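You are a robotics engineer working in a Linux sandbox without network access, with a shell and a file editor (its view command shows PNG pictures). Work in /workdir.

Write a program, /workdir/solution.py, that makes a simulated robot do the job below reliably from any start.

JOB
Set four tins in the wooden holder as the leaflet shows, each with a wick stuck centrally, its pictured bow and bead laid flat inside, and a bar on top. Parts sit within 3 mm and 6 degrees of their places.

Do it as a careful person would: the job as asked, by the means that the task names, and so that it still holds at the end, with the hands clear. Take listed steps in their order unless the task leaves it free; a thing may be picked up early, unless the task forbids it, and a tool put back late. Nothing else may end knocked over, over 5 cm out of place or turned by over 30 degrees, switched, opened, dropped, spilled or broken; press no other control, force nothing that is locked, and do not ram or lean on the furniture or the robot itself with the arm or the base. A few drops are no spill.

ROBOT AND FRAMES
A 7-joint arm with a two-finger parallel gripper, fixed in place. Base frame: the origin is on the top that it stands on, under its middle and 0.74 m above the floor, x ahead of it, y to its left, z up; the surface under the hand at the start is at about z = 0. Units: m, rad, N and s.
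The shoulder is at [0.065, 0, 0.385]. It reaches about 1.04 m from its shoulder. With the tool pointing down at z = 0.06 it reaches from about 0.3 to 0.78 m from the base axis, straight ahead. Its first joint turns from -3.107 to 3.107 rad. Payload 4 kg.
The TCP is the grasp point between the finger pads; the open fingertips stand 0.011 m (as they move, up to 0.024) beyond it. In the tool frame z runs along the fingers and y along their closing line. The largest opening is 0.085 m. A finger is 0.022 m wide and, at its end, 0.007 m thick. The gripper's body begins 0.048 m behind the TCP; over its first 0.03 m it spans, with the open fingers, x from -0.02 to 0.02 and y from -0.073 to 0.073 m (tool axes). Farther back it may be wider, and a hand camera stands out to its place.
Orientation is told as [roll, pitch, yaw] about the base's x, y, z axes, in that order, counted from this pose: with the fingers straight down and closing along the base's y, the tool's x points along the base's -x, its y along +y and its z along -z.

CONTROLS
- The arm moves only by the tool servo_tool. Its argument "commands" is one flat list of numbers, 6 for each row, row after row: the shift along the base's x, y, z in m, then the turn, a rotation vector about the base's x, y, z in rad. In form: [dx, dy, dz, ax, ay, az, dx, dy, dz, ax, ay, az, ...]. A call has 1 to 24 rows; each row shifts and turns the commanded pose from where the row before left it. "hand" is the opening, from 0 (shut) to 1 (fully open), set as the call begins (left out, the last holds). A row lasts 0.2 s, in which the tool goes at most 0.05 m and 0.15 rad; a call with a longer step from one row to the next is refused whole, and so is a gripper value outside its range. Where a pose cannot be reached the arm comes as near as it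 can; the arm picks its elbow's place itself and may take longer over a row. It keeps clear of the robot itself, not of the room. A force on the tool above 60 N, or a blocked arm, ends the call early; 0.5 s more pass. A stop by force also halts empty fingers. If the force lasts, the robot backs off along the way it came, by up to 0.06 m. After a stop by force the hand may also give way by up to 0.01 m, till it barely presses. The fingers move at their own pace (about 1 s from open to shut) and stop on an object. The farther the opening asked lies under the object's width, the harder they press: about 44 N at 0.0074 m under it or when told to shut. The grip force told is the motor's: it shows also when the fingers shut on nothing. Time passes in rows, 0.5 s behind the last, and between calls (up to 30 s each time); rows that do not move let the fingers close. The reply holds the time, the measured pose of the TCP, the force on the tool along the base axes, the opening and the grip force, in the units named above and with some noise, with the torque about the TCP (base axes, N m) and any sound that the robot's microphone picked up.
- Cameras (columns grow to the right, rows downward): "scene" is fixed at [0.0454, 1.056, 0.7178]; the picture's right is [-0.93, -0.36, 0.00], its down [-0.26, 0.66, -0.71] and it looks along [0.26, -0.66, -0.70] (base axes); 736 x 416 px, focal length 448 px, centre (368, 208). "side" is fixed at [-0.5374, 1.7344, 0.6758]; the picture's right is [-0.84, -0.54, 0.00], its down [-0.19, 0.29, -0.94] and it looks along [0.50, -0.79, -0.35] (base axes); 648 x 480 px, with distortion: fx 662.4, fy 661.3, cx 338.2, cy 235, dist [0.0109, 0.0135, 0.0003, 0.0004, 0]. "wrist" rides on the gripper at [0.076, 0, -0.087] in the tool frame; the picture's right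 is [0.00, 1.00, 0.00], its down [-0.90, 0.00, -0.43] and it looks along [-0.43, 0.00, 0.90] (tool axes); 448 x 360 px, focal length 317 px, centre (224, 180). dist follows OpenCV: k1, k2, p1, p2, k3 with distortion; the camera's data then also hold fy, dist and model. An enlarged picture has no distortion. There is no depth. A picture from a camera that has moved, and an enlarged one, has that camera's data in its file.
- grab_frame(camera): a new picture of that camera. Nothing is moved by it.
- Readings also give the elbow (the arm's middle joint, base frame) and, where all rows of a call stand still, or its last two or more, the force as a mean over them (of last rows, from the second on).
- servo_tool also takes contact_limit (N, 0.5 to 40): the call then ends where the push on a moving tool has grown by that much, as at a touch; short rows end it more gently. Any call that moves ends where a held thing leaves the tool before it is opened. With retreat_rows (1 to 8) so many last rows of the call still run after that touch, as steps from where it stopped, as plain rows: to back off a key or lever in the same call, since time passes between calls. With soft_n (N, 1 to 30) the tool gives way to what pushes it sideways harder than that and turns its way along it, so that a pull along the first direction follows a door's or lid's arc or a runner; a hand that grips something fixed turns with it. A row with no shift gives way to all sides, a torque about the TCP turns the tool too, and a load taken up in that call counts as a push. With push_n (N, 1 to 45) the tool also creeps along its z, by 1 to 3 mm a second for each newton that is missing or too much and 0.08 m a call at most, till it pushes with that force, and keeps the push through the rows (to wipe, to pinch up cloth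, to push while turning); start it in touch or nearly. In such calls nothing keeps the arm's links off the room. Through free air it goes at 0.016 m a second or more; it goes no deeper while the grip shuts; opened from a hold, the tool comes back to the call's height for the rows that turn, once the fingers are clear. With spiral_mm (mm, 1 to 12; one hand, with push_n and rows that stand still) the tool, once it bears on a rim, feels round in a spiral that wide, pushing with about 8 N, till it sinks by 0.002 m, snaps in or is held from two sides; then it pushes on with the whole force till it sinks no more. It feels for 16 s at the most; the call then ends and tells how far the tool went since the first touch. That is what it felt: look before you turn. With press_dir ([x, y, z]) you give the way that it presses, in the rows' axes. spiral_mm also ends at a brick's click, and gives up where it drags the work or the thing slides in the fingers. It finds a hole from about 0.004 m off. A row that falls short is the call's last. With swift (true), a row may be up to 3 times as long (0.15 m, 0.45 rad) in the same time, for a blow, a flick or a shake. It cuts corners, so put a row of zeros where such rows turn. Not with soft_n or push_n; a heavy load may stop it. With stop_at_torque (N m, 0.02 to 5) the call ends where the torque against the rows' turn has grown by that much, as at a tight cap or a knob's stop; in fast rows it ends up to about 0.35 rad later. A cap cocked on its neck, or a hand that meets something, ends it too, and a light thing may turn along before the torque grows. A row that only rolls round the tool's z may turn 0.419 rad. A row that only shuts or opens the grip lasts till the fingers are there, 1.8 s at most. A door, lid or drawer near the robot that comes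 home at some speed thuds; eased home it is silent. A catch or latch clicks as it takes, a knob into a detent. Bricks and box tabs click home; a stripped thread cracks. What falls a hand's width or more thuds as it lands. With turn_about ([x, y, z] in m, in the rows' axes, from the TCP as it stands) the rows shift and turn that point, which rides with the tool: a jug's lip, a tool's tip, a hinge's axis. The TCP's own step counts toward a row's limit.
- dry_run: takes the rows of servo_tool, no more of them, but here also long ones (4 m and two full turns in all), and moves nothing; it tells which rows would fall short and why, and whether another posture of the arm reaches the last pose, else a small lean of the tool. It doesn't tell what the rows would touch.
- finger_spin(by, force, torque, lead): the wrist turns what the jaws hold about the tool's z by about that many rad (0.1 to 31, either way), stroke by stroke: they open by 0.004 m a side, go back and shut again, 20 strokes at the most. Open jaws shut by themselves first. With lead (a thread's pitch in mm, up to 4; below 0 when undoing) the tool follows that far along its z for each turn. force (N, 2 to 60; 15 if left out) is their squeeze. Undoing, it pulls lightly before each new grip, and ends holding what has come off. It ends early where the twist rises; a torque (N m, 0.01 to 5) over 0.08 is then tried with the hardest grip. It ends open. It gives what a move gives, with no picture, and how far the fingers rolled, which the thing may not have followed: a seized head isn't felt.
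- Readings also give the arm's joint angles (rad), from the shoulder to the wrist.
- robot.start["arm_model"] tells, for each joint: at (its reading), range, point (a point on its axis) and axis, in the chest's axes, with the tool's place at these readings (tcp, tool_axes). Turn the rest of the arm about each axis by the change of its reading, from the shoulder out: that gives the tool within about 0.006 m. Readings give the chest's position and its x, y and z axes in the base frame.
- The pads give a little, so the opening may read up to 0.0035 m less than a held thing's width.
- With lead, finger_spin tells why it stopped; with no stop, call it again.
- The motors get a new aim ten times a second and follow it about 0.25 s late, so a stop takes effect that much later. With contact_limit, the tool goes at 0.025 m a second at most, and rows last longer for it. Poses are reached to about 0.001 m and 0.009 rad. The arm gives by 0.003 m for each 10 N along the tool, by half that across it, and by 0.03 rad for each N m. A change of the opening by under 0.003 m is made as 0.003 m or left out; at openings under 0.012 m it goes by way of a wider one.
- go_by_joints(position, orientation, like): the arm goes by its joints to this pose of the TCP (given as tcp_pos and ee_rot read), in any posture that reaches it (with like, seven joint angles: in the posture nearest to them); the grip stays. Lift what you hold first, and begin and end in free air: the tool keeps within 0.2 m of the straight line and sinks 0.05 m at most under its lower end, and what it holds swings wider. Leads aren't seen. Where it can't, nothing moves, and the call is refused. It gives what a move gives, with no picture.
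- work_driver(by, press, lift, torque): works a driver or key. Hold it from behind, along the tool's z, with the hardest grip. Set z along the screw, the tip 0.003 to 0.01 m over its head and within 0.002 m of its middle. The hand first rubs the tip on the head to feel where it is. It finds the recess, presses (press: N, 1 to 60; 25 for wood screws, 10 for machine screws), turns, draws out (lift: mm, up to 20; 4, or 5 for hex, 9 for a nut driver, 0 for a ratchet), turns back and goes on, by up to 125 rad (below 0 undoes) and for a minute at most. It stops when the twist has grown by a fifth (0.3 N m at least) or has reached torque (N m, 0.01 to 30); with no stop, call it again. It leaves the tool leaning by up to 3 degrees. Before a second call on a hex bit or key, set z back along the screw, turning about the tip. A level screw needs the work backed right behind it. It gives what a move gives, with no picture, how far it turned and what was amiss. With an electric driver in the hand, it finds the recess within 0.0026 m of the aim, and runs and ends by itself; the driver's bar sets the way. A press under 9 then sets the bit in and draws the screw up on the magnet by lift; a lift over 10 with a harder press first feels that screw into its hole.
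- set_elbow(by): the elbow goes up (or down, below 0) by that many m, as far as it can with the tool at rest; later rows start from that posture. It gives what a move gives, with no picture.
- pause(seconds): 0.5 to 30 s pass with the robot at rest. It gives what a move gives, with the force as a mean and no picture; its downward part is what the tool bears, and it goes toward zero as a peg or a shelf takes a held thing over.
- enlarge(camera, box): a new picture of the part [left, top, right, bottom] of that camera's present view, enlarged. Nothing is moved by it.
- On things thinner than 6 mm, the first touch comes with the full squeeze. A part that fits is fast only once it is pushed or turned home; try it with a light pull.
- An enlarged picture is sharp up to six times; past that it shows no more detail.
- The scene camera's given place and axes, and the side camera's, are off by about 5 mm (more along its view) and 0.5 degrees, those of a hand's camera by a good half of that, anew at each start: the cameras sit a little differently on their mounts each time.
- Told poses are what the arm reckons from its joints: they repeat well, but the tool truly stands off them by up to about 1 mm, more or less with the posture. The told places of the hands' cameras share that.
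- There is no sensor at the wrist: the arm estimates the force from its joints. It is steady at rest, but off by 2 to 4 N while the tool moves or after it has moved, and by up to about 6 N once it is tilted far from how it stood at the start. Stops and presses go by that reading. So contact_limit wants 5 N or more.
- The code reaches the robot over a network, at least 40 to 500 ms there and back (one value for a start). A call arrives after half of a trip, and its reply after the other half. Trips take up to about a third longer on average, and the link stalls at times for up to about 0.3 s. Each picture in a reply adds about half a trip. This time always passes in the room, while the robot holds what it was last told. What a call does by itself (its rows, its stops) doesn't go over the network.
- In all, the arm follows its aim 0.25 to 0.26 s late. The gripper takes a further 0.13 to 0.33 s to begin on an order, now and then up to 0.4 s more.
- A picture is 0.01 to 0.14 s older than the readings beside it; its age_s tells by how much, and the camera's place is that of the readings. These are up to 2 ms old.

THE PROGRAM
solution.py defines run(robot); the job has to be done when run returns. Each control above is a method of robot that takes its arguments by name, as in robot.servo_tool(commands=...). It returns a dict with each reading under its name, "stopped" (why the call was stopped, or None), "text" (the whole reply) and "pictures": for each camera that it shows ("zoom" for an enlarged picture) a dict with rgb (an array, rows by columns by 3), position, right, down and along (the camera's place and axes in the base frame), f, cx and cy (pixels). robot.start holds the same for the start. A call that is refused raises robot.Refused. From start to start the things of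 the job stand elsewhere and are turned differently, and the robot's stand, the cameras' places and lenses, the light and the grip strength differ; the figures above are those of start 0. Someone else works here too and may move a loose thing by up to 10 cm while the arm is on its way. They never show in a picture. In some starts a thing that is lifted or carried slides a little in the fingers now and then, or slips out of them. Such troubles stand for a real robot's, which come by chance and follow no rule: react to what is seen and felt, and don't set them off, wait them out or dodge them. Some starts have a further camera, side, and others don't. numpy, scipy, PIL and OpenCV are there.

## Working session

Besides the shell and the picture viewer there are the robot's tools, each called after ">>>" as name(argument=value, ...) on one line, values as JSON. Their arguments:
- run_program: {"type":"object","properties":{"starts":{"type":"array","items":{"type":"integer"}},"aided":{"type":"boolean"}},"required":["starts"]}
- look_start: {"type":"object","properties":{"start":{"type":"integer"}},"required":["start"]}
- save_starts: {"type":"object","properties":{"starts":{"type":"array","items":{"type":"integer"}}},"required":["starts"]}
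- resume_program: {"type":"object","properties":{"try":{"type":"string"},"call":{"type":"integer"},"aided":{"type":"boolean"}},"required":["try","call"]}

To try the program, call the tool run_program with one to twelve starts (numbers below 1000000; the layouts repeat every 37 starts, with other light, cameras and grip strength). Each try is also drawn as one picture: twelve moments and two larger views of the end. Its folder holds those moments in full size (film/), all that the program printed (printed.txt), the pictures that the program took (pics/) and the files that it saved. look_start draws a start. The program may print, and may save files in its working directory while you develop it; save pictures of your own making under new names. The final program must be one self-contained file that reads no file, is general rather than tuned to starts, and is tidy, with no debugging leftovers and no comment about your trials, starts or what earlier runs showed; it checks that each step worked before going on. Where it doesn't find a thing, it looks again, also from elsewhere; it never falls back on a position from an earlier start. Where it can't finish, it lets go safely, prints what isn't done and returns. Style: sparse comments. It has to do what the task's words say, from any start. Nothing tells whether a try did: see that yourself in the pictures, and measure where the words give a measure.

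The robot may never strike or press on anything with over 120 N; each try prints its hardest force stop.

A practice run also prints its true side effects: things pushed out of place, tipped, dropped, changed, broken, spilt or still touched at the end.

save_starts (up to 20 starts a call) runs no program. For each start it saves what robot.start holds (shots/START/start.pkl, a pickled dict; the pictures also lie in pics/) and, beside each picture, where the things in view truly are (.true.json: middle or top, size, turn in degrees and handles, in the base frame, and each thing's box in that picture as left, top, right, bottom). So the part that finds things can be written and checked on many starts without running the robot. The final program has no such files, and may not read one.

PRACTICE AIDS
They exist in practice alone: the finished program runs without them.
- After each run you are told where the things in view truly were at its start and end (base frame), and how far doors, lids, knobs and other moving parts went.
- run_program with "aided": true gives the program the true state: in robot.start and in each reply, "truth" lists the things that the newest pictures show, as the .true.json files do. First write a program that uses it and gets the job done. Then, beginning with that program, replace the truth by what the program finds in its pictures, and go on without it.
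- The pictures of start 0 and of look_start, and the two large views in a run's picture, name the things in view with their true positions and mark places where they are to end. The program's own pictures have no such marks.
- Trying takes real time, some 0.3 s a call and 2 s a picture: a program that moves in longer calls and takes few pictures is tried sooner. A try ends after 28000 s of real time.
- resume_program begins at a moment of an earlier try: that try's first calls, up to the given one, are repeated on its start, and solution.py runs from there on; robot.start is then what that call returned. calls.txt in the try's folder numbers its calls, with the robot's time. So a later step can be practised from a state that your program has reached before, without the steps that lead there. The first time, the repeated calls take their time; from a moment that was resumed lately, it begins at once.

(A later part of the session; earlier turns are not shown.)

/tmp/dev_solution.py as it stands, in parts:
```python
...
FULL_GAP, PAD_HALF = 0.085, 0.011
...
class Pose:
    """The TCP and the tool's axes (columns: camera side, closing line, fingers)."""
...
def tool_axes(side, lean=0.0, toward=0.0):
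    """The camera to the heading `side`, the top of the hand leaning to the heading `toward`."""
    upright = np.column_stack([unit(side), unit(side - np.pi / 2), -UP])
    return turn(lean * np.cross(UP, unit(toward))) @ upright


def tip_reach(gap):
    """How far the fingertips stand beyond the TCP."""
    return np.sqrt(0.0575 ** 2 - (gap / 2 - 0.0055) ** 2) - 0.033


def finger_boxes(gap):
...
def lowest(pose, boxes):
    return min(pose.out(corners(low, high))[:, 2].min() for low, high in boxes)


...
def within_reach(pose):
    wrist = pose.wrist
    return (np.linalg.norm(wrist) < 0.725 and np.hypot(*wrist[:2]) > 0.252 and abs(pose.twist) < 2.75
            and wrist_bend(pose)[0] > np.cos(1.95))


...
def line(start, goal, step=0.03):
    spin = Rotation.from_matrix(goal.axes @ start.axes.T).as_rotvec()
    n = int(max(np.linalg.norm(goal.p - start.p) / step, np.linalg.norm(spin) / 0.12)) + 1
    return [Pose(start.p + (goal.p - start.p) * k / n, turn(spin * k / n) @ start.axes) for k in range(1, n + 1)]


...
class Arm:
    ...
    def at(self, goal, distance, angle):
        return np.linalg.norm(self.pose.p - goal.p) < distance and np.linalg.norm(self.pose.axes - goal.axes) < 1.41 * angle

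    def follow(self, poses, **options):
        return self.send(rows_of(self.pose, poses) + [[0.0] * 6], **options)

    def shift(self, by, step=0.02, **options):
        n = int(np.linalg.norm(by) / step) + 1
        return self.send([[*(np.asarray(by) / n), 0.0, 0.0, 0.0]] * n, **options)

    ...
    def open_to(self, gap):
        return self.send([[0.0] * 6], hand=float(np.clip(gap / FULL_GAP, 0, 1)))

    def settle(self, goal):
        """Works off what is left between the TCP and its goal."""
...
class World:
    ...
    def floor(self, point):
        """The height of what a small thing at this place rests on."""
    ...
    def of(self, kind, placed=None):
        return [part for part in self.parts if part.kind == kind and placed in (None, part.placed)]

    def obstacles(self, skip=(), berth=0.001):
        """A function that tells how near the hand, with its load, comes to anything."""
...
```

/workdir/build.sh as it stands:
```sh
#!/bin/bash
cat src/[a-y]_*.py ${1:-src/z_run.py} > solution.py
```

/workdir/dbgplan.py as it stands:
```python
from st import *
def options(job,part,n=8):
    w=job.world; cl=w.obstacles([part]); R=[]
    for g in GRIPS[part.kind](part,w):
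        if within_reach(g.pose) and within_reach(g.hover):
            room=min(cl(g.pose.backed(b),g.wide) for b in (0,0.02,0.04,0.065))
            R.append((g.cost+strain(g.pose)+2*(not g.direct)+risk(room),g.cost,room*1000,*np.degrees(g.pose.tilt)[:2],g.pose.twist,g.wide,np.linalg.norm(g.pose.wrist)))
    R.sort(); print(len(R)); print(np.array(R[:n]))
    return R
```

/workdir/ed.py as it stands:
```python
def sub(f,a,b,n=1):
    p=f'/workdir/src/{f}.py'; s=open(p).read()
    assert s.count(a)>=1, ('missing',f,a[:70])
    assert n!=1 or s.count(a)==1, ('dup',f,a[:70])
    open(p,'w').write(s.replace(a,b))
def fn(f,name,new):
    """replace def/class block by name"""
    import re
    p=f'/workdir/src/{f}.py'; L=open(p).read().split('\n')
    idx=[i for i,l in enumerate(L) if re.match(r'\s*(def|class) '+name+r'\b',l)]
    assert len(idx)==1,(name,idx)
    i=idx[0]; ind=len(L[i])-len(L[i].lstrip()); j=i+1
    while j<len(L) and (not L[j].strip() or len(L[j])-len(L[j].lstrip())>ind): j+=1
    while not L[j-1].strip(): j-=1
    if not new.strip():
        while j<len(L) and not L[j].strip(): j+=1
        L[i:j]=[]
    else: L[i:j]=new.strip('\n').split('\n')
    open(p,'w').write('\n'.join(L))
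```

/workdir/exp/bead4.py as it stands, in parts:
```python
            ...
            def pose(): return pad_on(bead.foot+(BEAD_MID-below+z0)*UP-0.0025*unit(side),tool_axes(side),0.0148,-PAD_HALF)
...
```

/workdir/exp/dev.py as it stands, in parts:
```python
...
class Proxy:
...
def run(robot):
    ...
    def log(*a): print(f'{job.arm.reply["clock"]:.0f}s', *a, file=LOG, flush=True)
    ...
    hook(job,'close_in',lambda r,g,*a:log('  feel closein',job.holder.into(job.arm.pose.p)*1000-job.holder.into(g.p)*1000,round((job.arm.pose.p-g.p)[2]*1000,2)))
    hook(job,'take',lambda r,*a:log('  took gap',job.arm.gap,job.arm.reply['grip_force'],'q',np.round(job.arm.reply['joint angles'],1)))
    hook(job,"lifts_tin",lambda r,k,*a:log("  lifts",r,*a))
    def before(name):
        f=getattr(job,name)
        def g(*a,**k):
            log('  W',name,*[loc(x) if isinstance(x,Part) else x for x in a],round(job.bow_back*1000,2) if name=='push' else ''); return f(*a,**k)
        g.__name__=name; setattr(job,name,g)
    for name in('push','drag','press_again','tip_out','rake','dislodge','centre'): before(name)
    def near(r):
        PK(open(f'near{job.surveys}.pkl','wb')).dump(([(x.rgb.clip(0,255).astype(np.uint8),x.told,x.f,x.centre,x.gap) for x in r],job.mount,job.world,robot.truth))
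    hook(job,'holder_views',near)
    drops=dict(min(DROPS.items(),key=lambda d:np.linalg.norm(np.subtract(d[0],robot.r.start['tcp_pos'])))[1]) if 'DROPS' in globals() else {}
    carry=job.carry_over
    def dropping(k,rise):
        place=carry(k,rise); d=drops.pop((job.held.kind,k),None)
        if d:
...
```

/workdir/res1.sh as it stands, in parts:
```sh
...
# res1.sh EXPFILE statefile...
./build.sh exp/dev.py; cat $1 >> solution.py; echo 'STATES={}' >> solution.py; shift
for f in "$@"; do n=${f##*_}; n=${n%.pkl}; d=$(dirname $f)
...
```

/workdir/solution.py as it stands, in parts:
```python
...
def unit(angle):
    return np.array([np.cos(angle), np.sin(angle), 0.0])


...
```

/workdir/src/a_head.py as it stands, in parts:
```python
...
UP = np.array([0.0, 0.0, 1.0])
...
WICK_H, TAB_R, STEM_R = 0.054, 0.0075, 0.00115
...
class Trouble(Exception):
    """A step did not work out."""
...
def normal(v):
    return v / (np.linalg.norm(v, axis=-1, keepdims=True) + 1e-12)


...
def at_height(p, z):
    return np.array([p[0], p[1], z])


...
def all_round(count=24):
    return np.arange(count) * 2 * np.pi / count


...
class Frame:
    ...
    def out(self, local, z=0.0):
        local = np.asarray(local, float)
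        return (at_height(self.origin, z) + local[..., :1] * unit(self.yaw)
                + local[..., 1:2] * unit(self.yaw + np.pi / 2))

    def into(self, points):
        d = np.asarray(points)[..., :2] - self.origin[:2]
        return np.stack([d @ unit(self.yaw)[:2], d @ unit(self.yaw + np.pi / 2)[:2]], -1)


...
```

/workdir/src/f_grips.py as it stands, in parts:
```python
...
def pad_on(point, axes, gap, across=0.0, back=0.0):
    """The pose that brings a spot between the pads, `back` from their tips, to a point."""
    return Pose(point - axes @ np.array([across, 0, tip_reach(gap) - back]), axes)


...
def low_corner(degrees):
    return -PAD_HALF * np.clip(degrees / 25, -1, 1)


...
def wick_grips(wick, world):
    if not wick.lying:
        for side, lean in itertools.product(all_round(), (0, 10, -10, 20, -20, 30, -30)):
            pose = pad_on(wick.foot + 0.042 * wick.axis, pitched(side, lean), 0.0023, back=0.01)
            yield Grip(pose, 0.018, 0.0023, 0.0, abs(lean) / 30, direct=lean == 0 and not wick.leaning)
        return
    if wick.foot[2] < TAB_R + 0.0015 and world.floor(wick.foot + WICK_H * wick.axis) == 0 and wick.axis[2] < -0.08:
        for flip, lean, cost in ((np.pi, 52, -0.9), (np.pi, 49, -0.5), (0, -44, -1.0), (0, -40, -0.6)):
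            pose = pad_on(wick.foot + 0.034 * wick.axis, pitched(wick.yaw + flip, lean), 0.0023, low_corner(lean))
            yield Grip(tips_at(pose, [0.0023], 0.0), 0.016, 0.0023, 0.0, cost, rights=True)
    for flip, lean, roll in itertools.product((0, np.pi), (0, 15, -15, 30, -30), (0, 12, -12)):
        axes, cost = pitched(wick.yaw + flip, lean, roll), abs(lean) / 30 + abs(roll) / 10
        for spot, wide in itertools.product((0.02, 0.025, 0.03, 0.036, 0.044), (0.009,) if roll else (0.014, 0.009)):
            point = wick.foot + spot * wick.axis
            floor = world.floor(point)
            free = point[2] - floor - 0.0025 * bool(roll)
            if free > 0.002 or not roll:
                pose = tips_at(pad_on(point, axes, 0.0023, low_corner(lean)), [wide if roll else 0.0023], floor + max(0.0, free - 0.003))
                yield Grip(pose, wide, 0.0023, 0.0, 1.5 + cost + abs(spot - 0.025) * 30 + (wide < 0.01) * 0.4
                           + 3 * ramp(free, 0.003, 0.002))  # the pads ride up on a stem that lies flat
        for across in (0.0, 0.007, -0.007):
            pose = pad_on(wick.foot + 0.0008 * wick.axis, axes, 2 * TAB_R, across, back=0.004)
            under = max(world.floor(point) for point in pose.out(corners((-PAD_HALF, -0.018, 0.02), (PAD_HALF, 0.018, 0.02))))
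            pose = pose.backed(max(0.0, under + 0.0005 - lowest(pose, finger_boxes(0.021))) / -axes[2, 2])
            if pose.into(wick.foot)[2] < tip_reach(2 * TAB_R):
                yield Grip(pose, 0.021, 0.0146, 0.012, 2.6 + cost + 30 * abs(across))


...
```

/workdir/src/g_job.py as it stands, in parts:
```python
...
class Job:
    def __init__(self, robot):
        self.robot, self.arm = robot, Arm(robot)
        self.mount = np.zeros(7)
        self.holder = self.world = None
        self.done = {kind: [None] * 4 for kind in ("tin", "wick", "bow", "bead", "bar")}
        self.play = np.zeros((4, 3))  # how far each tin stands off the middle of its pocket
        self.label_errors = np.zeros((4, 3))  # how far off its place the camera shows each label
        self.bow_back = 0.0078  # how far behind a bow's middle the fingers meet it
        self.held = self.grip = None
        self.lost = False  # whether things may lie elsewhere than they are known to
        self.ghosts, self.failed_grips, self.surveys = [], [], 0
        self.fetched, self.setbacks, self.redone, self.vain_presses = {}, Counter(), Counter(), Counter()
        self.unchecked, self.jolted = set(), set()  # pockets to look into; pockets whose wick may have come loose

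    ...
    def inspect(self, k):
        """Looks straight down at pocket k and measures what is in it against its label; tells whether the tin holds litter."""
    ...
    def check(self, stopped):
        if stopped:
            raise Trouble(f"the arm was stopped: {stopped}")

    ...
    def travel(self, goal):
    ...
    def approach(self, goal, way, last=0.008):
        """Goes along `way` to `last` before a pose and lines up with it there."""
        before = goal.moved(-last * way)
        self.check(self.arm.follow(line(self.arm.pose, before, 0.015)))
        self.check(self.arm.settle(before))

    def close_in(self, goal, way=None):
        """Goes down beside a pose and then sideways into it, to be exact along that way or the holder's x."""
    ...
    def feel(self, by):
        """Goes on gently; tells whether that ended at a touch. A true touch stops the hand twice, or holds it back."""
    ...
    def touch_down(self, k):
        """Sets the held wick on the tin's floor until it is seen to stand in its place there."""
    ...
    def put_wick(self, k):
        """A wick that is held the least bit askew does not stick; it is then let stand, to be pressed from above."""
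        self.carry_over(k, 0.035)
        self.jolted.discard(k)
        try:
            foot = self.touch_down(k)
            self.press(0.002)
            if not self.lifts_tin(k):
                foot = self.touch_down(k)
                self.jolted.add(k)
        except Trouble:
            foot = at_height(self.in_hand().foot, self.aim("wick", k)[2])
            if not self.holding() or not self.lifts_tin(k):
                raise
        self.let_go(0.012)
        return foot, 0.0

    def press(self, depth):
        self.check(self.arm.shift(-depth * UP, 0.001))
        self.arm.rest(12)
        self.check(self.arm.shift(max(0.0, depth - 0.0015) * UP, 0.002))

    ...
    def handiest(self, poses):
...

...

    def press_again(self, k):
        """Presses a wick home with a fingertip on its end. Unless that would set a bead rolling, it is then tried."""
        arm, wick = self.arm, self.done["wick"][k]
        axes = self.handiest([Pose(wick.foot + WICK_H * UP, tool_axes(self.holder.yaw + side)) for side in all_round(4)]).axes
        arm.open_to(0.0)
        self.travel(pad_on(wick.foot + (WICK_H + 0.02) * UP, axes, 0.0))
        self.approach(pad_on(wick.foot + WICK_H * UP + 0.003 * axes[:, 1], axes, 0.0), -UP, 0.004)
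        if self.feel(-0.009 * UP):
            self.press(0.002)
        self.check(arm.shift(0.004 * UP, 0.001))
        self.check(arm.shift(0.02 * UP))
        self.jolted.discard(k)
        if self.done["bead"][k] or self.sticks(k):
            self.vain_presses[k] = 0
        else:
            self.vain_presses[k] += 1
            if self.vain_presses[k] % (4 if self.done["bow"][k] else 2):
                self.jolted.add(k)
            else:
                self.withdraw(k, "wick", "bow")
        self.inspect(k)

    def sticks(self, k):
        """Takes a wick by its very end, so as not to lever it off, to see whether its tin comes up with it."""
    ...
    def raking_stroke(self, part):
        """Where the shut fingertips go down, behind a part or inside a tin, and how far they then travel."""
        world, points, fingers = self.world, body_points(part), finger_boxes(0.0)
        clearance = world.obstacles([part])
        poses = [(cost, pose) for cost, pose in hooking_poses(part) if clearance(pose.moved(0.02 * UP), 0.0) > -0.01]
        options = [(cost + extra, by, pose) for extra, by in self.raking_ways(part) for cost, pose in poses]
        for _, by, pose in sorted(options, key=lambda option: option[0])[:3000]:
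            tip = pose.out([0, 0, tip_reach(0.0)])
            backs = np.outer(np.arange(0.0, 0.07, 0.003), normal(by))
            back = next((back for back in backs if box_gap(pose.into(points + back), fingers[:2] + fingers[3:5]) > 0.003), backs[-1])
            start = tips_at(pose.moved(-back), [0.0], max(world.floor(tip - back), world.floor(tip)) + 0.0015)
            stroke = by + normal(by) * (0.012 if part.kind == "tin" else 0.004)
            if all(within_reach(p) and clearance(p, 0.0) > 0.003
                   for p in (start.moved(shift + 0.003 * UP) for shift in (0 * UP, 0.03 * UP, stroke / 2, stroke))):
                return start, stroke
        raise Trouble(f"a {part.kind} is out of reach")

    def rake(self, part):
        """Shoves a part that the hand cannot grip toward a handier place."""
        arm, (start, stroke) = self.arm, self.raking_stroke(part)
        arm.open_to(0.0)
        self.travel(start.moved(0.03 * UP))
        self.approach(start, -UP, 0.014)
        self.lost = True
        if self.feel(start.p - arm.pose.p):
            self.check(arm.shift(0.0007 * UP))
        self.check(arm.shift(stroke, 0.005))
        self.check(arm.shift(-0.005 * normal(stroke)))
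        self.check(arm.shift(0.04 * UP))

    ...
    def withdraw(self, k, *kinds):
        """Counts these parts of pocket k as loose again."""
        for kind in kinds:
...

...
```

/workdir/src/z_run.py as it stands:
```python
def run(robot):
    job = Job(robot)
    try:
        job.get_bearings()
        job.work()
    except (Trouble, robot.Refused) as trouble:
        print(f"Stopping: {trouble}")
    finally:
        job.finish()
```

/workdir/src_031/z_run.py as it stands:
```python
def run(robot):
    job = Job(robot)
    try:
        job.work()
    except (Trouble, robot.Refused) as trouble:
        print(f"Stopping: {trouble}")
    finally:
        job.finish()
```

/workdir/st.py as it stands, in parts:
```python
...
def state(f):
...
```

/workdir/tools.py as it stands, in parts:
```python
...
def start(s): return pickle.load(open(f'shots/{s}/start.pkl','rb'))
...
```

```bash
cd /workdir; ./cl 107 25 1595 1646 210; awk '{t=$2+0} t>=1615 && t<=1640' runs/107_start25/trace.txt | sed 's/  */ /g; s/q \[[^]]*\]//' | cut -c1-170; for s in 20 23; do grep -B7 'grip on a bar failed' runs/107_start$s/log.txt | cut -c1-200; done;  grep -B7 'in the way of a wick' runs/107_start23/log.txt | cut -c1-200
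```

```text
1595s I #176 3 | tin [-0.15 -0.83] m0.28 t0 | wick [-1.86 0.73] m0.77 | bow [11.29 -1.51] -2.4 m0.93 | bead [-13.29 -1.33] m0.50
1595s PLAN 0 bar [-128.61 142.99 0. ] yaw 93.3 sc 0.86 cost 0.0 twist 0.13 w 0.026
1644s I #182 0 | tin [0.6 0.11] m0.20 t0 | wick [-2.06 0.86] m0.92 t0 | bow [12.34 0.78] -4.4 m1.12 t0 | bead [-13.97 -0.45] minf t107 | bar [-0.01 1.11] 0.7 m0.39 t0
1644s W withdraw 0 ('bar',)
1644s PLAN None bar [-46.01 44.11 30. ] yaw 90.7 sc 0.99 cost 0.0 twist 0.25 w 0.026
1219 1616s servo 10 [ 81.2 -99.2 30.3 1. 0. -57.4] -> [188.2 544.3 100.8] [ 2. -2. -1566.]  F [-2. 1. -1.] 0.014 
1222 1618s servo 1 [1. 0.8 0. 0. 0. 0. ] -> [189.2 545.2 101.1] [ 0. -2. -1566.]  F [-2. 1. -0.] 0.014 
1223 1619s servo 2 [-0. -0.1 -6.9 0. -2. 3. ] -> [189.3 545.1 94.1] [ 2. 0. -1566.]  F [-2. 1. -1.] 0.014 
1224 1620s servo 1 [-1.7 0. 0. 0. 0. 0. ] -> [188. 545.7 94.4] [ 2. 0. -1566.]  F [-2. 1. -2.] 0.014 
1225 1621s servo 1 [ 1.2 -0.6 0. 0. 0. 0. ] -> [188.5 544.6 94.3] [ 2. 0. -1566.]  F [-2. 1. -2.] 0.014 
1226 1622s servo 2 [ 0.7 0.5 -0.1 -2. -0. 3. ] -> [189.3 545. 94.4] [ 2. -2. -1557.]  F [-2. 1. -1.] 0.014 
1227 1623s servo 1 [-1.7 0.1 0. 0. 0. 0. ] -> [188.1 545.7 94.4] [ 2. 0. -1557.]  F [-2. 2. -1.] 0.014 
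1228 1624s servo 1 [ 1.1 -0.6 0. 0. 0. 0. ] -> [188.8 544.7 94.3] [ 2. 0. -1557.]  F [-1. 2. -1.] 0.014 
1229 1625s servo 2 [ 0.4 0.4 -0.1 -2. -0. -6. ] -> [189.5 545.1 94.2] [ 5. -9. -1566.]  F [-1. 1. -1.] 0.014 
1230 1626s servo 1 [-1.9 0. 0. 0. 0. 0. ] -> [187.1 545.1 94.3] [ 5. -9. -1566.]  F [-0. 1. -1.] 0.014 
1231 1626s servo 1 [2.1 0. 0. 0. 0. 0. ] -> [189.6 545.4 94.4] [ 5. -9. -1566.]  F [-1. 1. -1.] 0.014 
1232 1628s servo 2 [-0.4 -0.3 -0.2 7. 3. 3. ] -> [189.1 545.2 93.9] [ 2. 0. -1565.]  F [-1. 1. -0.] 0.014 
1233 1628s servo 1 [-1.5 -0.1 0. 0. 0. 0. ] -> [188.1 544.8 94. ] [ 2. 0. -1565.]  F [-1. 1. -0.] 0.014 
1234 1630s servo 1 [1.1 0.3 0. 0. 0. 0. ] -> [188.1 544.8 94. ] [ 2. 0. -1565.]  F [-0. 1. -1.] 0.014 
1235 1630s servo 2 [ 1.1 0.3 0.2 -2. -0. 2. ] -> [189.3 545.4 94.1] [ 2. -2. -1557.]  F [-1. 0. -0.] 0.014 
1236 1632s servo 1 [-1.7 -0.3 0. 0. 0. 0. ] -> [188.5 544.9 93.8] [ 2. 0. -1557.]  F [-0. 1. -1.] 0.014 
1237 1634s servo 11 [ 0. 0. -32.6 0. 0. 0. ] -> [187.5 544.5 60.6] [ 2. -2. -1557.]  F [ 0. -2. 0.] 0.014 
1238 1635s servo 1 [0.1 0.4 0. 0. 0. 0. ] -> [188.8 545.2 61. ] [ 2. -2. -1557.]  F [ 0. -2. 0.] 0.014 
1239 1636s servo 1 [0. 0. 0. 0. 0. 0.] -> [188.8 545. 60.8] [ 2. -2. -1557.]  F [-0. -2. 0.] 0.0177 
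1240 1637s servo 1 [0. 0. 0. 0. 0. 0.] -> [188.7 545.1 60.8] [ 2. -2. -1557.]  F [-0. -2. -0.] 0.0177 
1241 1639s servo 6 [-0.1 0.1 65. 0. 0. 0. ] -> [187.7 545.2 125.8] [ 2. 0. -1557.]  F [ 1. 1. -1.] 0.0177 
2356s   look #211 bar [ 45.87 -42.84  71.4 ] yaw 89.8 sc 0.62 d [ 0.43 -0.1 ] 0.1 TRUE [ 46.75 -44.12  77.  ] yaw 180 tilt 0
2376s   feel closein [-0.04  0.08] -0.0
2378s   feel [ -0.  -0. -33.] False z 59.7 F [-1.  -1.4  1. ]
2388s INSPECT #214 2  | tin [ 0.09 -0.21] 0.0 m0.08 s1.00 t0 | wick [-1.33  0.75] 0.0 m0.57 s1.00 | bow [11.88 -0.03] -0.3 m0.95 s0.92 t0 | bead [-13.46   0.39] 0.0 m0.37 s0.94 t0 | bar [-0.54  0.84] 
2388s PLAN 3 bar [125.62 312.87   0.  ] yaw 71.7 sc 0.85 cost 0.67 direct False rights False lean [19. -6.  0.] twist 0.07 w 0.026
2397s   look #215 bar [125.86 313.13   0.  ] yaw 71.7 sc 1.00 d [0.24 0.26] 0.1 TRUE [126.84 311.63   6.  ] yaw -18 tilt 0
2404s   feel [  1.49   4.3  -12.57] False z 28.8 F [-1.1 -1.3 -1.6]
!! bar 4: the grip on a bar failed
1186s   look #134 bar [44.87 42.93 71.4 ] yaw 90.0 sc 0.62 d [0.   0.62] 0.1 TRUE [45.87 42.55 77.  ] yaw 180 tilt 0
1189s   feel closein [-0.07  0.26] 0.4
1192s   feel [ -0.   -0.  -33.4] False z 59.2 F [0.4 0.5 0.1]
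1202s INSPECT #137 1  | tin [ 0.25 -0.41] 0.0 m0.16 s1.00 t0 | wick [-2.02 -0.64] 0.0 m0.76 s1.00 t0 | bow [11.51 -0.92] 0.4 m0.89 s0.91 t0 | bead [-13.82  -0.83] 0.0 m0.51 s0.94 t0 | bar [-1.84 -0.3 
1202s PLAN 2 bar [ 78.59 228.08   0.  ] yaw 4.5 sc 0.94 cost 0.93 direct False rights False lean [10.  1. -0.] twist 0.45 w 0.085
1206s   look #138 bar [ 78.44 228.4    0.  ] yaw 4.0 sc 1.00 d [-0.15  0.32] -0.6 
1210s   feel [ -0.51   2.32 -13.71] False z 17.5 F [-1.6 -0.4 -0.1]
!! bar 3: the grip on a bar failed
468s INSPECT #44 2  | tin [0.49 0.68] 0.0 m0.28 s1.00 t0 | wick [-1.42  0.68] 0.0 m0.64 s1.00
468s PLAN 3 wick [ -15.04 -117.23    6.64] yaw 89.5 ax [0.01 0.95 0.32] sc 0.79 cost 1.65 direct False rights False lean [ 0. -0.  0.] twist 0.36 w 0.014
476s PLAN 3 wick [ -14.99 -114.98    6.74] yaw 89.6 ax [0.01 0.95 0.32] sc 0.59 cost 1.5 direct False rights False lean [ 0. -0.  0.] twist 0.37 w 0.014
481s   look #47 wick [ -14.91 -114.96    6.74] yaw 89.6 ax [0.01 0.95 0.32] sc 0.96 d [0.08 0.02] 0.1 TRUE [-14.27 -90.38  16.  ] yaw 107 tilt 71
485s   STOP stopped in row 4: the force on the tool changed by as much as was asked; the commanded pose now lies on the row's line, as far along as the tool got gap 0.014
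486s   STOP stopped in row 2: the force on the tool changed by as much as was asked; the commanded pose now lies on the row's line, as far along as the tool got gap 0.014
486s   feel [  0.32  -0.32 -11.5 ] True z 39.4 F [-0.1 -1.6  0.4]
!! wick 4: something is in the way of a wick
```

```bash
cd /workdir; sed -n '/^def fit_bar/,/^def fit_loose_bar/p' src/d_find.py; python - <<E
import re,glob,numpy as np
R=[]
for f in sorted(glob.glob('runs/*/log.txt')):
    if int(f.split('/')[1][:3])<70: continue
    last={}; plan=None
    for l in open(f):
        m=re.search(r'PLAN (\d) bar',l)
        if m: plan=int(m[1])
        m=re.search(r'INSPECT #\d+ (\d)',l)
        if m:
            k=int(m[1]); P={a:(np.array(b.split(),float),c) for a,b,c in re.findall(r'\| (\w+) \[(.*?)\] \S+ m(\S+)',l)}
            if plan==k and 'bar' in P and k in last and 'bar' not in last[k] and 'bead' in last[k] and 'bead' in P:
                a=last[k]; w=a['wick'][0]; t=a['tin'][0]
                x=w[0]-t[0]/2; aim=np.array([max(0.7*x,-1.5)+t[0]/2,w[1]])
                R.append([*(aim-t),*(P['bar'][0]-P['tin'][0]),*(P['tin'][0]-t),np.linalg.norm(P['bow'][0]-P['tin'][0]-a['bow'][0]+t),np.linalg.norm(P['bead'][0]-P['tin'][0]-a['bead'][0]+t),P['bead'][1]=='inf',int(f.split('/')[1][:3])])
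                plan=None
            last[k]=P
R=np.array(R); np.set_printoptions(suppress=True,precision=1,linewidth=150)
print(len(R)); print(R[(R[:,8]>0)|(R[:,6]>0.5)|(np.hypot(R[:,4],R[:,5])>0.5)])
print('final rel tin: extremes'); o=np.argsort(-(abs(R[:,3])+0.3*abs(R[:,2]))); print(R[o[:10],:4].T)
print('final-aim',(R[:,2:4]-R[:,:2]).mean(0),(R[:,2:4]-R[:,:2]).std(0), 'aim',R[:,:2].mean(0),R[:,:2].std(0))
E
```

```text
def fit_bar(views, bar):
    """Fits the edges of a bar's top and its hole."""
    def model(x, view):
        frame, top = Frame(x, x[2]), bar.foot[2] + BAR_H - 0.0008
        sides = frame.out(list(itertools.product(np.linspace(-0.034, 0.034, 16), (-BAR_HALF[1], BAR_HALF[1]))), top)
        ends = frame.out(list(itertools.product((-BAR_HALF[0], BAR_HALF[0]), (-0.004, 0, 0.004))), top)
        return [(sides, np.tile(unit(x[2]), (len(sides), 1)), EDGE), (*loop(frame.out([0, 0], top) + ring(0.0032, 0, 20)), EDGE),
                (ends, np.tile(unit(x[2] + np.pi / 2), (len(ends), 1)), EDGE)]

    x, shares = fit_outline(views, model, [*bar.foot[:2], bar.yaw], np.array([0.01, 0.01, 0.2]), (0.0035, 0.002, 0.001))
    return replace(bar, foot=at_height(x, bar.foot[2]), yaw=x[2], score=min(shares[:2]))


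def bar_edges():
    """Points on a bar's edges, from its middle, each with its tangent, its two faces and whether it marks the face."""
    (a, b), c, x, y, z = BAR_HALF, BAR_H / 2, *np.eye(3)
    rows = []
    for s, t in itertools.product((1, -1), repeat=2):
        for spot in np.linspace(0.003, 0.035, 8):
            under = c if spot > 0.031 else c - 0.003
            rows += [((s * spot, t * b, c - 0.0005), x, t * y, z, 0), ((s * spot, t * b, -under), x, t * y, -z, spot > 0.031)]
        rows += [((s * a, side, t * c), y, s * x, t * z, 0) for side in (-0.003, 0.003)]
        rows += [((s * a, t * b, height), z, s * x, t * y, 0) for height in (-0.003, 0.002)]
        rows += [((s * 0.0315, t * side, -c), y, -z, -z, 1) for side in (0.0015, 0.004)]
    for radius, height, face in ((0.0032, c, z), (0.0055, 0.003 - c, -z)):
        rows += [(point, tangent, face, face, 1) for point, tangent in zip(*loop(ring(radius, height, 16)))]
    return [np.array(column) for column in zip(*rows)]


def fit_loose_bar(views, bar, alone=False):
138
[[ -1.3   0.4  -2.    0.2  -0.1   0.    0.1   0.2   1.   70. ]
 [ -1.2   0.7  -1.5   0.4  -0.1   0.1   0.1   0.2   1.   70. ]
 [ -1.2   0.7  -1.2   0.4   0.1   0.1   0.    0.1   1.   70. ]
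 [ -1.2   0.7  -1.4   0.6  -0.    0.1   0.    0.1   1.   70. ]
 [ -1.1   0.8  -0.6   1.3   0.1   0.1   0.1   0.2   1.   70. ]
 [ -1.1   0.8  -1.3   1.    0.1   0.    0.    0.1   1.   70. ]
 [ -1.1   0.7  -1.4   0.6  -0.    0.1   0.    0.1   1.   70. ]
 [ -1.2   0.1  -1.    0.5   0.    0.1   0.1   0.1   1.   70. ]
 [ -1.2   0.2  -1.2  -0.1  -0.   -0.    0.1   0.1   1.   70. ]
 [ -1.3   0.3  -1.5  -0.5  -0.1  -0.1   0.1   0.1   1.   70. ]
 [ -1.3   0.1  -1.9   0.2  -0.1   0.1   0.1   0.1   1.   70. ]
 [ -1.2   0.1  -1.9   0.8  -0.2   0.1   0.1   0.1   1.   70. ]
 [ -1.2   0.1  -1.5  -0.6   0.    0.    0.1   0.1   1.   70. ]
 [ -0.8   0.2  -0.8  -0.7  -0.3   0.6   0.4   0.3   0.   77. ]
 [ -0.5   0.2  -0.5   1.    0.2   0.5   0.5   1.2   0.   88. ]
 [ -1.7  -0.   -2.6  -1.6  -0.1  -0.8   0.1   0.    1.   88. ]
 [ -1.4  -1.3  -3.   -1.4  -0.2  -0.1   0.1   4.1   1.   88. ]
 [ -1.5   0.2   0.4  -0.3   0.1   0.    0.    0.    1.   88. ]
 [ -1.3   0.5  -1.9  -1.    0.8  -0.7   0.5   1.    0.   94. ]
 [ -1.7   0.8  -0.6   1.    0.2   0.1   1.    0.    1.  107. ]]
final rel tin: extremes
[[-1.7 -1.9 -1.7 -1.4 -1.4 -1.6 -1.4 -1.2 -1.4 -1.6]
 [-1.6  0.2 -0.   1.6 -0.2  1.1 -1.3  1.6  0.  -0.6]
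 [-2.2 -2.4 -2.6 -2.  -3.4 -1.9 -3.  -0.2 -3.  -2.5]
 [-5.   1.7 -1.6  1.8 -1.3  1.8 -1.4  2.   1.1 -1.2]]
final-aim [-0.3  0. ] [0.6 0.7] aim [-1.3  0.2] [0.3 0.6]
```

```bash
cd /workdir; awk '{t=$2+0} t>=2400 && t<=2412' runs/107_start20/trace.txt | sed 's/  */ /g; s/q \[[^]]*\]//' | cut -c1-150; ./brief 107 20 2405 2612 130; awk '{t=$2+0} t>=1208 && t<=1217' runs/107_start23/trace.txt | sed 's/  */ /g; s/q \[[^]]*\]//' | cut -c1-150; ./brief 107 23 1210 1400 130;  awk '{t=$2+0} t>=482 && t<=488' runs/107_start23/trace.txt | sed 's/  */ /g; s/q \[[^]]*\]//' | cut -c1-150; grep -h closein runs/107_start2[0235]/log.txt | tr -d '[]' | awk '{z=$NF; s+=z; q+=z*z; n++} END{print n, s/n, sqrt(q/n)}'; python beads3.py 5.5 107 | grep -c TIP;  python beads3.py 5.5 107 | cut -c150-200
```

```text
1729 2400s servo 5 [ 5.6 16.9 -47.3 4.1 2.6 4.8] -> [358.7 759.4 42.3] [ -4. 349. -1885.]  F [-2. -2. -0.] 0.0259 
1730 2401s servo 1 [-0.1 0.2 -0.5 0. 0. 0. ] -> [358.7 759.3 41.9] [ -3. 347. -1885.]  F [-2. -2. -0.] 0.0259 
1731 2402s servo 1 [-0.1 0.3 -0.3 0. 0. 0. ] -> [358.5 760.1 40.7] [ -3. 347. -1885.]  F [-2. -2. -0.] 0.0259 
1732 2404s servo 5 [ 1.5 4.3 -12.6 0. 0. 0. ] -> [360. 764.5 28.7] [ -3. 347. -1885.]  F [-1. -1. -2.] 0.0259 
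1733 2405s servo 1 [0. 0. 0. 0. 0. 0.] -> [359.9 764.6 28.8] [ -3. 347. -1885.]  F [-1. -1. -2.] 0.0112 
1734 2406s servo 2 [0. 0. 0. 0. 0. 0.] -> [359.9 764.6 28.8] [ -3. 347. -1885.]  F [-1. -1. -2.] 0.0112 
1735 2408s servo 6 [ -6.6 -21.1 61.1 0. 0. 0. ] -> [353. 743.7 90. ] [ -3. 347. -1885.]  F [-3. -0. -2.] 0.0112 
1736 2410s servo 3 [ 0. 0. 40. 0. 0. 0.] -> [353.2 743.6 129.8] [ -3. 347. -1885.]  F [-1. -3. -1.] 0.0112 
1737 2412s servo 1 [0. 0. 0. 0. 0. 0.] -> [353.2 743.7 130. ] [ -3. 347. -1885.]  F [-1. -4. -1.] 0.0851 
2531s I #217 3 | tin [-0.1 -0.53] m0.18 t0 | wick [-1.68 -0.73] m0.61 t0 | bow [11.63 -0.69] 0.2 m0.91 | bead [-13.7 -1.34] m0.58
2551s W examined bar [128.49 219.43 0. ] yaw 72.5 flat True [0. 0. 1.] TRUE [129.55 218.62 6. ] yaw -18 tilt 0
2551s PLAN 3 bar [128.49 219.43 0. ] yaw 72.5 cost 0.33 lean [10. -3. 0.]
2589s I #226 3 | tin [-0.05 -0.55] m0.18 t0 | wick [-1.63 -0.75] m0.60 t0 | bow [11.72 -0.69] 0.2 m0.93 | bead [-13.56 -1.34] m0.5
2593s I #229 0 | tin [-0.32 -0.51] m0.20 t0 | wick [-2.65 -0.71] m0.91 t0 | bow [11.26 -0.74] -0.7 m0.86 t0 | bead [-15.13 -0.65] 
2598s I #232 1 | tin [-0.57 -0.24] m0.21 t0 | wick [-2.66 0.57] m0.91 t0 | bow [11.34 0.35] -0.2 m0.98 t0 | bead [-15.33 -0.52] m0
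2603s I #235 2 | tin [ 0.04 -0.25] m0.08 t0 | wick [-1.38 0.71] m0.57 | bow [11.79 -0.06] -0.2 m0.92 t0 | bead [-13.48 0.35] m0.37
2608s I #238 3 | tin [-0.06 -0.54] m0.18 t0 | wick [-1.63 -0.75] m0.60 t0 | bow [11.74 -0.69] 0.2 m0.94 | bead [-13.6 -1.32] m0.55
!! All four tins are ready.
!! real 1281
1041 1208s servo 5 [ -1.3 8.7 -49.7 -5.2 -3.4 -9.2] -> [314.2 722.1 30.7] [ 2. 176. -1501.]  F [-1. -0. -1.] 0.0852 
1042 1210s servo 5 [ -0.5 2.3 -13.7 0. 0. 0. ] -> [313.6 723.9 16.9] [ 2. 176. -1501.]  F [-2. -0. -0.] 0.0852 
1043 1211s servo 1 [0. 0. 0. 0. 0. 0.] -> [313.6 724.6 18.2] [ 2. 178. -1499.]  F [-3. 0. -1.] 0.0732 
1044 1212s servo 2 [0. 0. 0. 0. 0. 0.] -> [313.5 724.5 18.1] [ 2. 178. -1499.]  F [-3. 0. -1.] 0.0732 
1045 1214s servo 6 [ 0.7 -11.5 64. 0. 0. 0. ] -> [314. 712.8 81.5] [ 2. 176. -1499.]  F [-0. -1. -1.] 0.0732 
1046 1215s servo 3 [ 0. 0. 40. 0. 0. 0.] -> [314.2 712.8 121.6] [ 2. 176. -1501.]  F [-1. -0. -2.] 0.0732 
1047 1216s servo 1 [0. 0. 0. 0. 0. 0.] -> [314.2 713. 121.9] [ 2. 178. -1499.]  F [ 0. -0. -2.] 0.0852 
!! bar 3: the grip on a bar failed
1229s UNFLIP [1.042, 0.291, 0.117, 2.009, 0.431, 1.072, -2.22]
1313s I #140 2 | tin [0.51 0.68] m0.28 t0 | wick [-1.49 0.71] m0.67 | bow [11.52 0.83] 1.2 m0.89 t0 | bead [-14.05 1.35] m0.69 t0
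1313s PLAN 2 bar [243.94 276.35 0. ] yaw 24.5 cost 2.47 direct False lean [ 18. -40. 0.]
1340s parked
1340s PLAN 2 bar [-180. 60. 0.] yaw 89.9
1376s I #147 2 | tin [0.62 0.62] m0.29 t0 | wick [-1.38 0.65] m0.67 | bow [11.61 0.82] 1.3 m0.91 t0 | bead [-13.9 1.31] m0.68 t0 |
1387s W examined bar [ 27.28 289.77 0. ] yaw 155.9 flat True [0. 0. 1.] 
1387s PLAN 3 bar [ 27.28 289.77 0. ] yaw 155.9 cost 1.17 direct False lean [18. -8. 0.]
398 483s servo 5 [ -0.5 -0.3 -53.2 -2. -3. 2.7] -> [220.2 409.4 47. ] [ -3. 2. -1579.]  F [ 0. -1. 2.] 0.014 
399 485s servo 4 [ 0.3 -0.3 -11.5 0. 0. 0. ] -> [220.2 408.8 38.8] [ -2. 2. -1579.]  F [-0. -0. 1.] 0.014 stopped in row 4: the force on the tool chan
400 486s servo 2 [ 0.1 -0.1 -3.3 0. 0. 0. ] -> [220.2 408.7 38.8] [ -3. 2. -1579.]  F [-0. -2. 0.] 0.014 stopped in row 2: the force on the tool chang
401 487s servo 3 [ 0. 0. 50. 0. 0. 0.] -> [219.9 408.9 88.9] [ -2. 2. -1579.]  F [-2. -0. -1.] 0.014 
402 488s servo 3 [ 0. 0. 40. 0. 0. 0.] -> [220.6 408.5 128.9] [ 2. -2. -1579.]  F [-1. -1. -2.] 0.014 
125 -0.01144 0.342986
1
1) 
3) 
6) 
8) 
) 
7) 
) 
4) 
3) 
.4) 
.6) 
2) 
9) TIP
6) 
0) 
8) 
5) 
.5) 
```

```bash
cd /workdir; python - <<E
from ed import *
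fn('g_job','press_again','''
    def press_home(self, k):
        """Presses a wick down with a fingertip on its end."""
        arm, wick = self.arm, self.done["wick"][k]
        axes = self.handiest([Pose(wick.foot + WICK_H * UP, tool_axes(self.holder.yaw + side)) for side in all_round(4)]).axes
        arm.open_to(0.0)
        self.travel(pad_on(wick.foot + (WICK_H + 0.02) * UP, axes, 0.0))
        self.approach(pad_on(wick.foot + WICK_H * UP + 0.003 * axes[:, 1], axes, 0.0), -UP, 0.004)
        if self.feel(-0.009 * UP):
            self.press(0.002)
        self.check(arm.shift(0.004 * UP, 0.001))
        self.check(arm.shift(0.02 * UP))

    def secure(self, k):
        """Tries whether a wick is stuck. A press may shear a sound bond, so only a wick that was found loose gets one."""
        if self.found_loose[k]:
            self.press_home(k)
        self.found_loose[k] = 0 if self.sticks(k) else self.found_loose[k] + 1
        if self.found_loose[k] > 4:
            self.withdraw(k, "wick", "bow", "bead")
        if not self.found_loose[k]:
            self.jolted.discard(k)
        self.inspect(k)
''')
sub('g_job','self.redone, self.vain_presses = {}','self.redone, self.found_loose = {}')
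sub('g_job','''        self.jolted.discard(k)
        try:
            foot = self.touch_down(k)''','''        self.jolted.discard(k)
        self.found_loose[k] = 0
        try:
            foot = self.touch_down(k)''')
sub('g_job','''                foot = self.touch_down(k)
                self.jolted.add(k)
''','''                foot = self.touch_down(k)
                self.jolted.add(k)
                self.found_loose[k] = 1
''')
sub('g_job','press_again','secure',9)
sub('g_job','''        if self.feel(start.p - arm.pose.p):
            self.check(arm.shift(0.0007 * UP))
        self.check(arm.shift(stroke, 0.005))
        self.check(arm.shift(-0.005 * normal(stroke)))
''','''        if self.feel(start.p - arm.pose.p - 0.005 * (part.kind == "tin") * UP):
            self.check(arm.shift((-0.002 if part.kind == "tin" else 0.0007) * UP))  # a tin that is held down cannot tip
        self.check(arm.shift(stroke, 0.005))
        self.check(arm.shift(0.002 * UP - 0.005 * normal(stroke)))
''')
sub('g_job','''stroke = by + normal(by) * (0.012 if part.kind == "tin" else 0.004)''','''stroke = by + 0.004 * normal(by)''')
sub('g_job','''        self.check(self.arm.follow(line(self.arm.pose, before, 0.015)))
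        self.check(self.arm.settle(before))''','''        self.check(self.arm.follow(line(self.arm.pose, before, 0.015)))
        if not self.arm.at(before, 0.006, 0.06):
            raise Trouble("the hand is held back")
        self.check(self.arm.settle(before))''')
sub('f_grips','''            floor = world.floor(point)
''','''            floor = max(world.floor(point + (edge - low_corner(lean)) * at_height(axes[:, 0], 0.0)) for edge in (-PAD_HALF, 0, PAD_HALF)
                        if not lean or edge * lean <= 0)
''')
s=open('exp/dev.py').read().replace("'press_again'","'secure','press_home'"); open('exp/dev.py','w').write(s)
E
grep -n "secure\|found_loose" src/g_job.py; ./build.sh; python - <<E
from dbgplan import *
import glob,time
job=state('runs/107_start7/state_tin3_204.pkl'); w=job.world; h=job.holder
part=[p for p in w.of('tin') if not p.placed][0]
s,st=job.raking_stroke(part); print(h.into(part.foot)*1000,h.into(s.out([0,0,tip_reach(0)]))*1000,np.degrees(s.tilt),st*1000,lowest(s,finger_boxes(0)))
f=sorted(glob.glob('runs/107_start23/state_wick3_*.pkl'),key=lambda f:int(f.split('_')[-1][:-4]))[0]
job=state(f); w=job.world; h=job.holder
part=[p for p in w.of('wick') if p.lying][0]; part.foot=h.out(np.array([-0.01491,-0.11496]),0.00674)
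G=sorted([g for g in wick_grips(part,w) if within_reach(g.pose)],key=lambda g:g.cost)[:6]
cl=w.obstacles([part])
for g in G: print(round(g.cost,2),np.degrees(g.pose.tilt),h.into(g.pose.out([0,0,tip_reach(0.0023)]))*1000,round(lowest(g.pose,finger_boxes(0.0023))*1000,1),round(cl(g.pose,g.wide)*1000,1))
E
```

```text
40:        self.fetched, self.setbacks, self.redone, self.found_loose = {}, Counter(), Counter(), Counter()
678:        self.found_loose[k] = 0
685:                self.found_loose[k] = 1
865:    def secure(self, k):
867:        if self.found_loose[k]:
869:        self.found_loose[k] = 0 if self.sticks(k) else self.found_loose[k] + 1
870:        if self.found_loose[k] > 4:
872:        if not self.found_loose[k]:
1007:            self.secure(k)
1095:            self.secure(k)
1113:            remedy = (k in self.jolted and self.secure) or (attempt < 10 and self.remedy(k, attempt))
[251.71 273.26] [256.37 273.26] [ -0. -34.   0.] [-64.   0.   0.] 0.0034999999999999996
1.83 [ 0. -0.  0.] [-14.64 -80.89] 15.4 0.2
2.07 [ 0. -0.  0.] [-14.58 -73.32] 17.9 -4.4
2.15 [15.  -0.1  0. ] [-14.71 -89.66] 10.2 -1.8
2.15 [-15.    0.1   0. ] [ -14.81 -102.41] 10.2 1.1
2.15 [15.  -0.1  0. ] [-14.71 -89.66] 10.2 -1.8
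2.23 [ 0. -0.  0.] [-14.64 -80.89] 15.4 0.2
```

```bash
cd /workdir; python - <<E
from ed import *
sub('f_grips','''            floor = max(world.floor(point + (edge - low_corner(lean)) * at_height(axes[:, 0], 0.0)) for edge in (-PAD_HALF, 0, PAD_HALF)
                        if not lean or edge * lean <= 0)
''','''            floor = max(world.floor(point + edge * unit(wick.yaw)) for edge in ((0,) if lean else (-PAD_HALF, PAD_HALF)))
''')
E
./build.sh exp/dev.py && echo "LIMIT=1700" >> solution.py; python -c "import solution"
```

```text
(no output)
```

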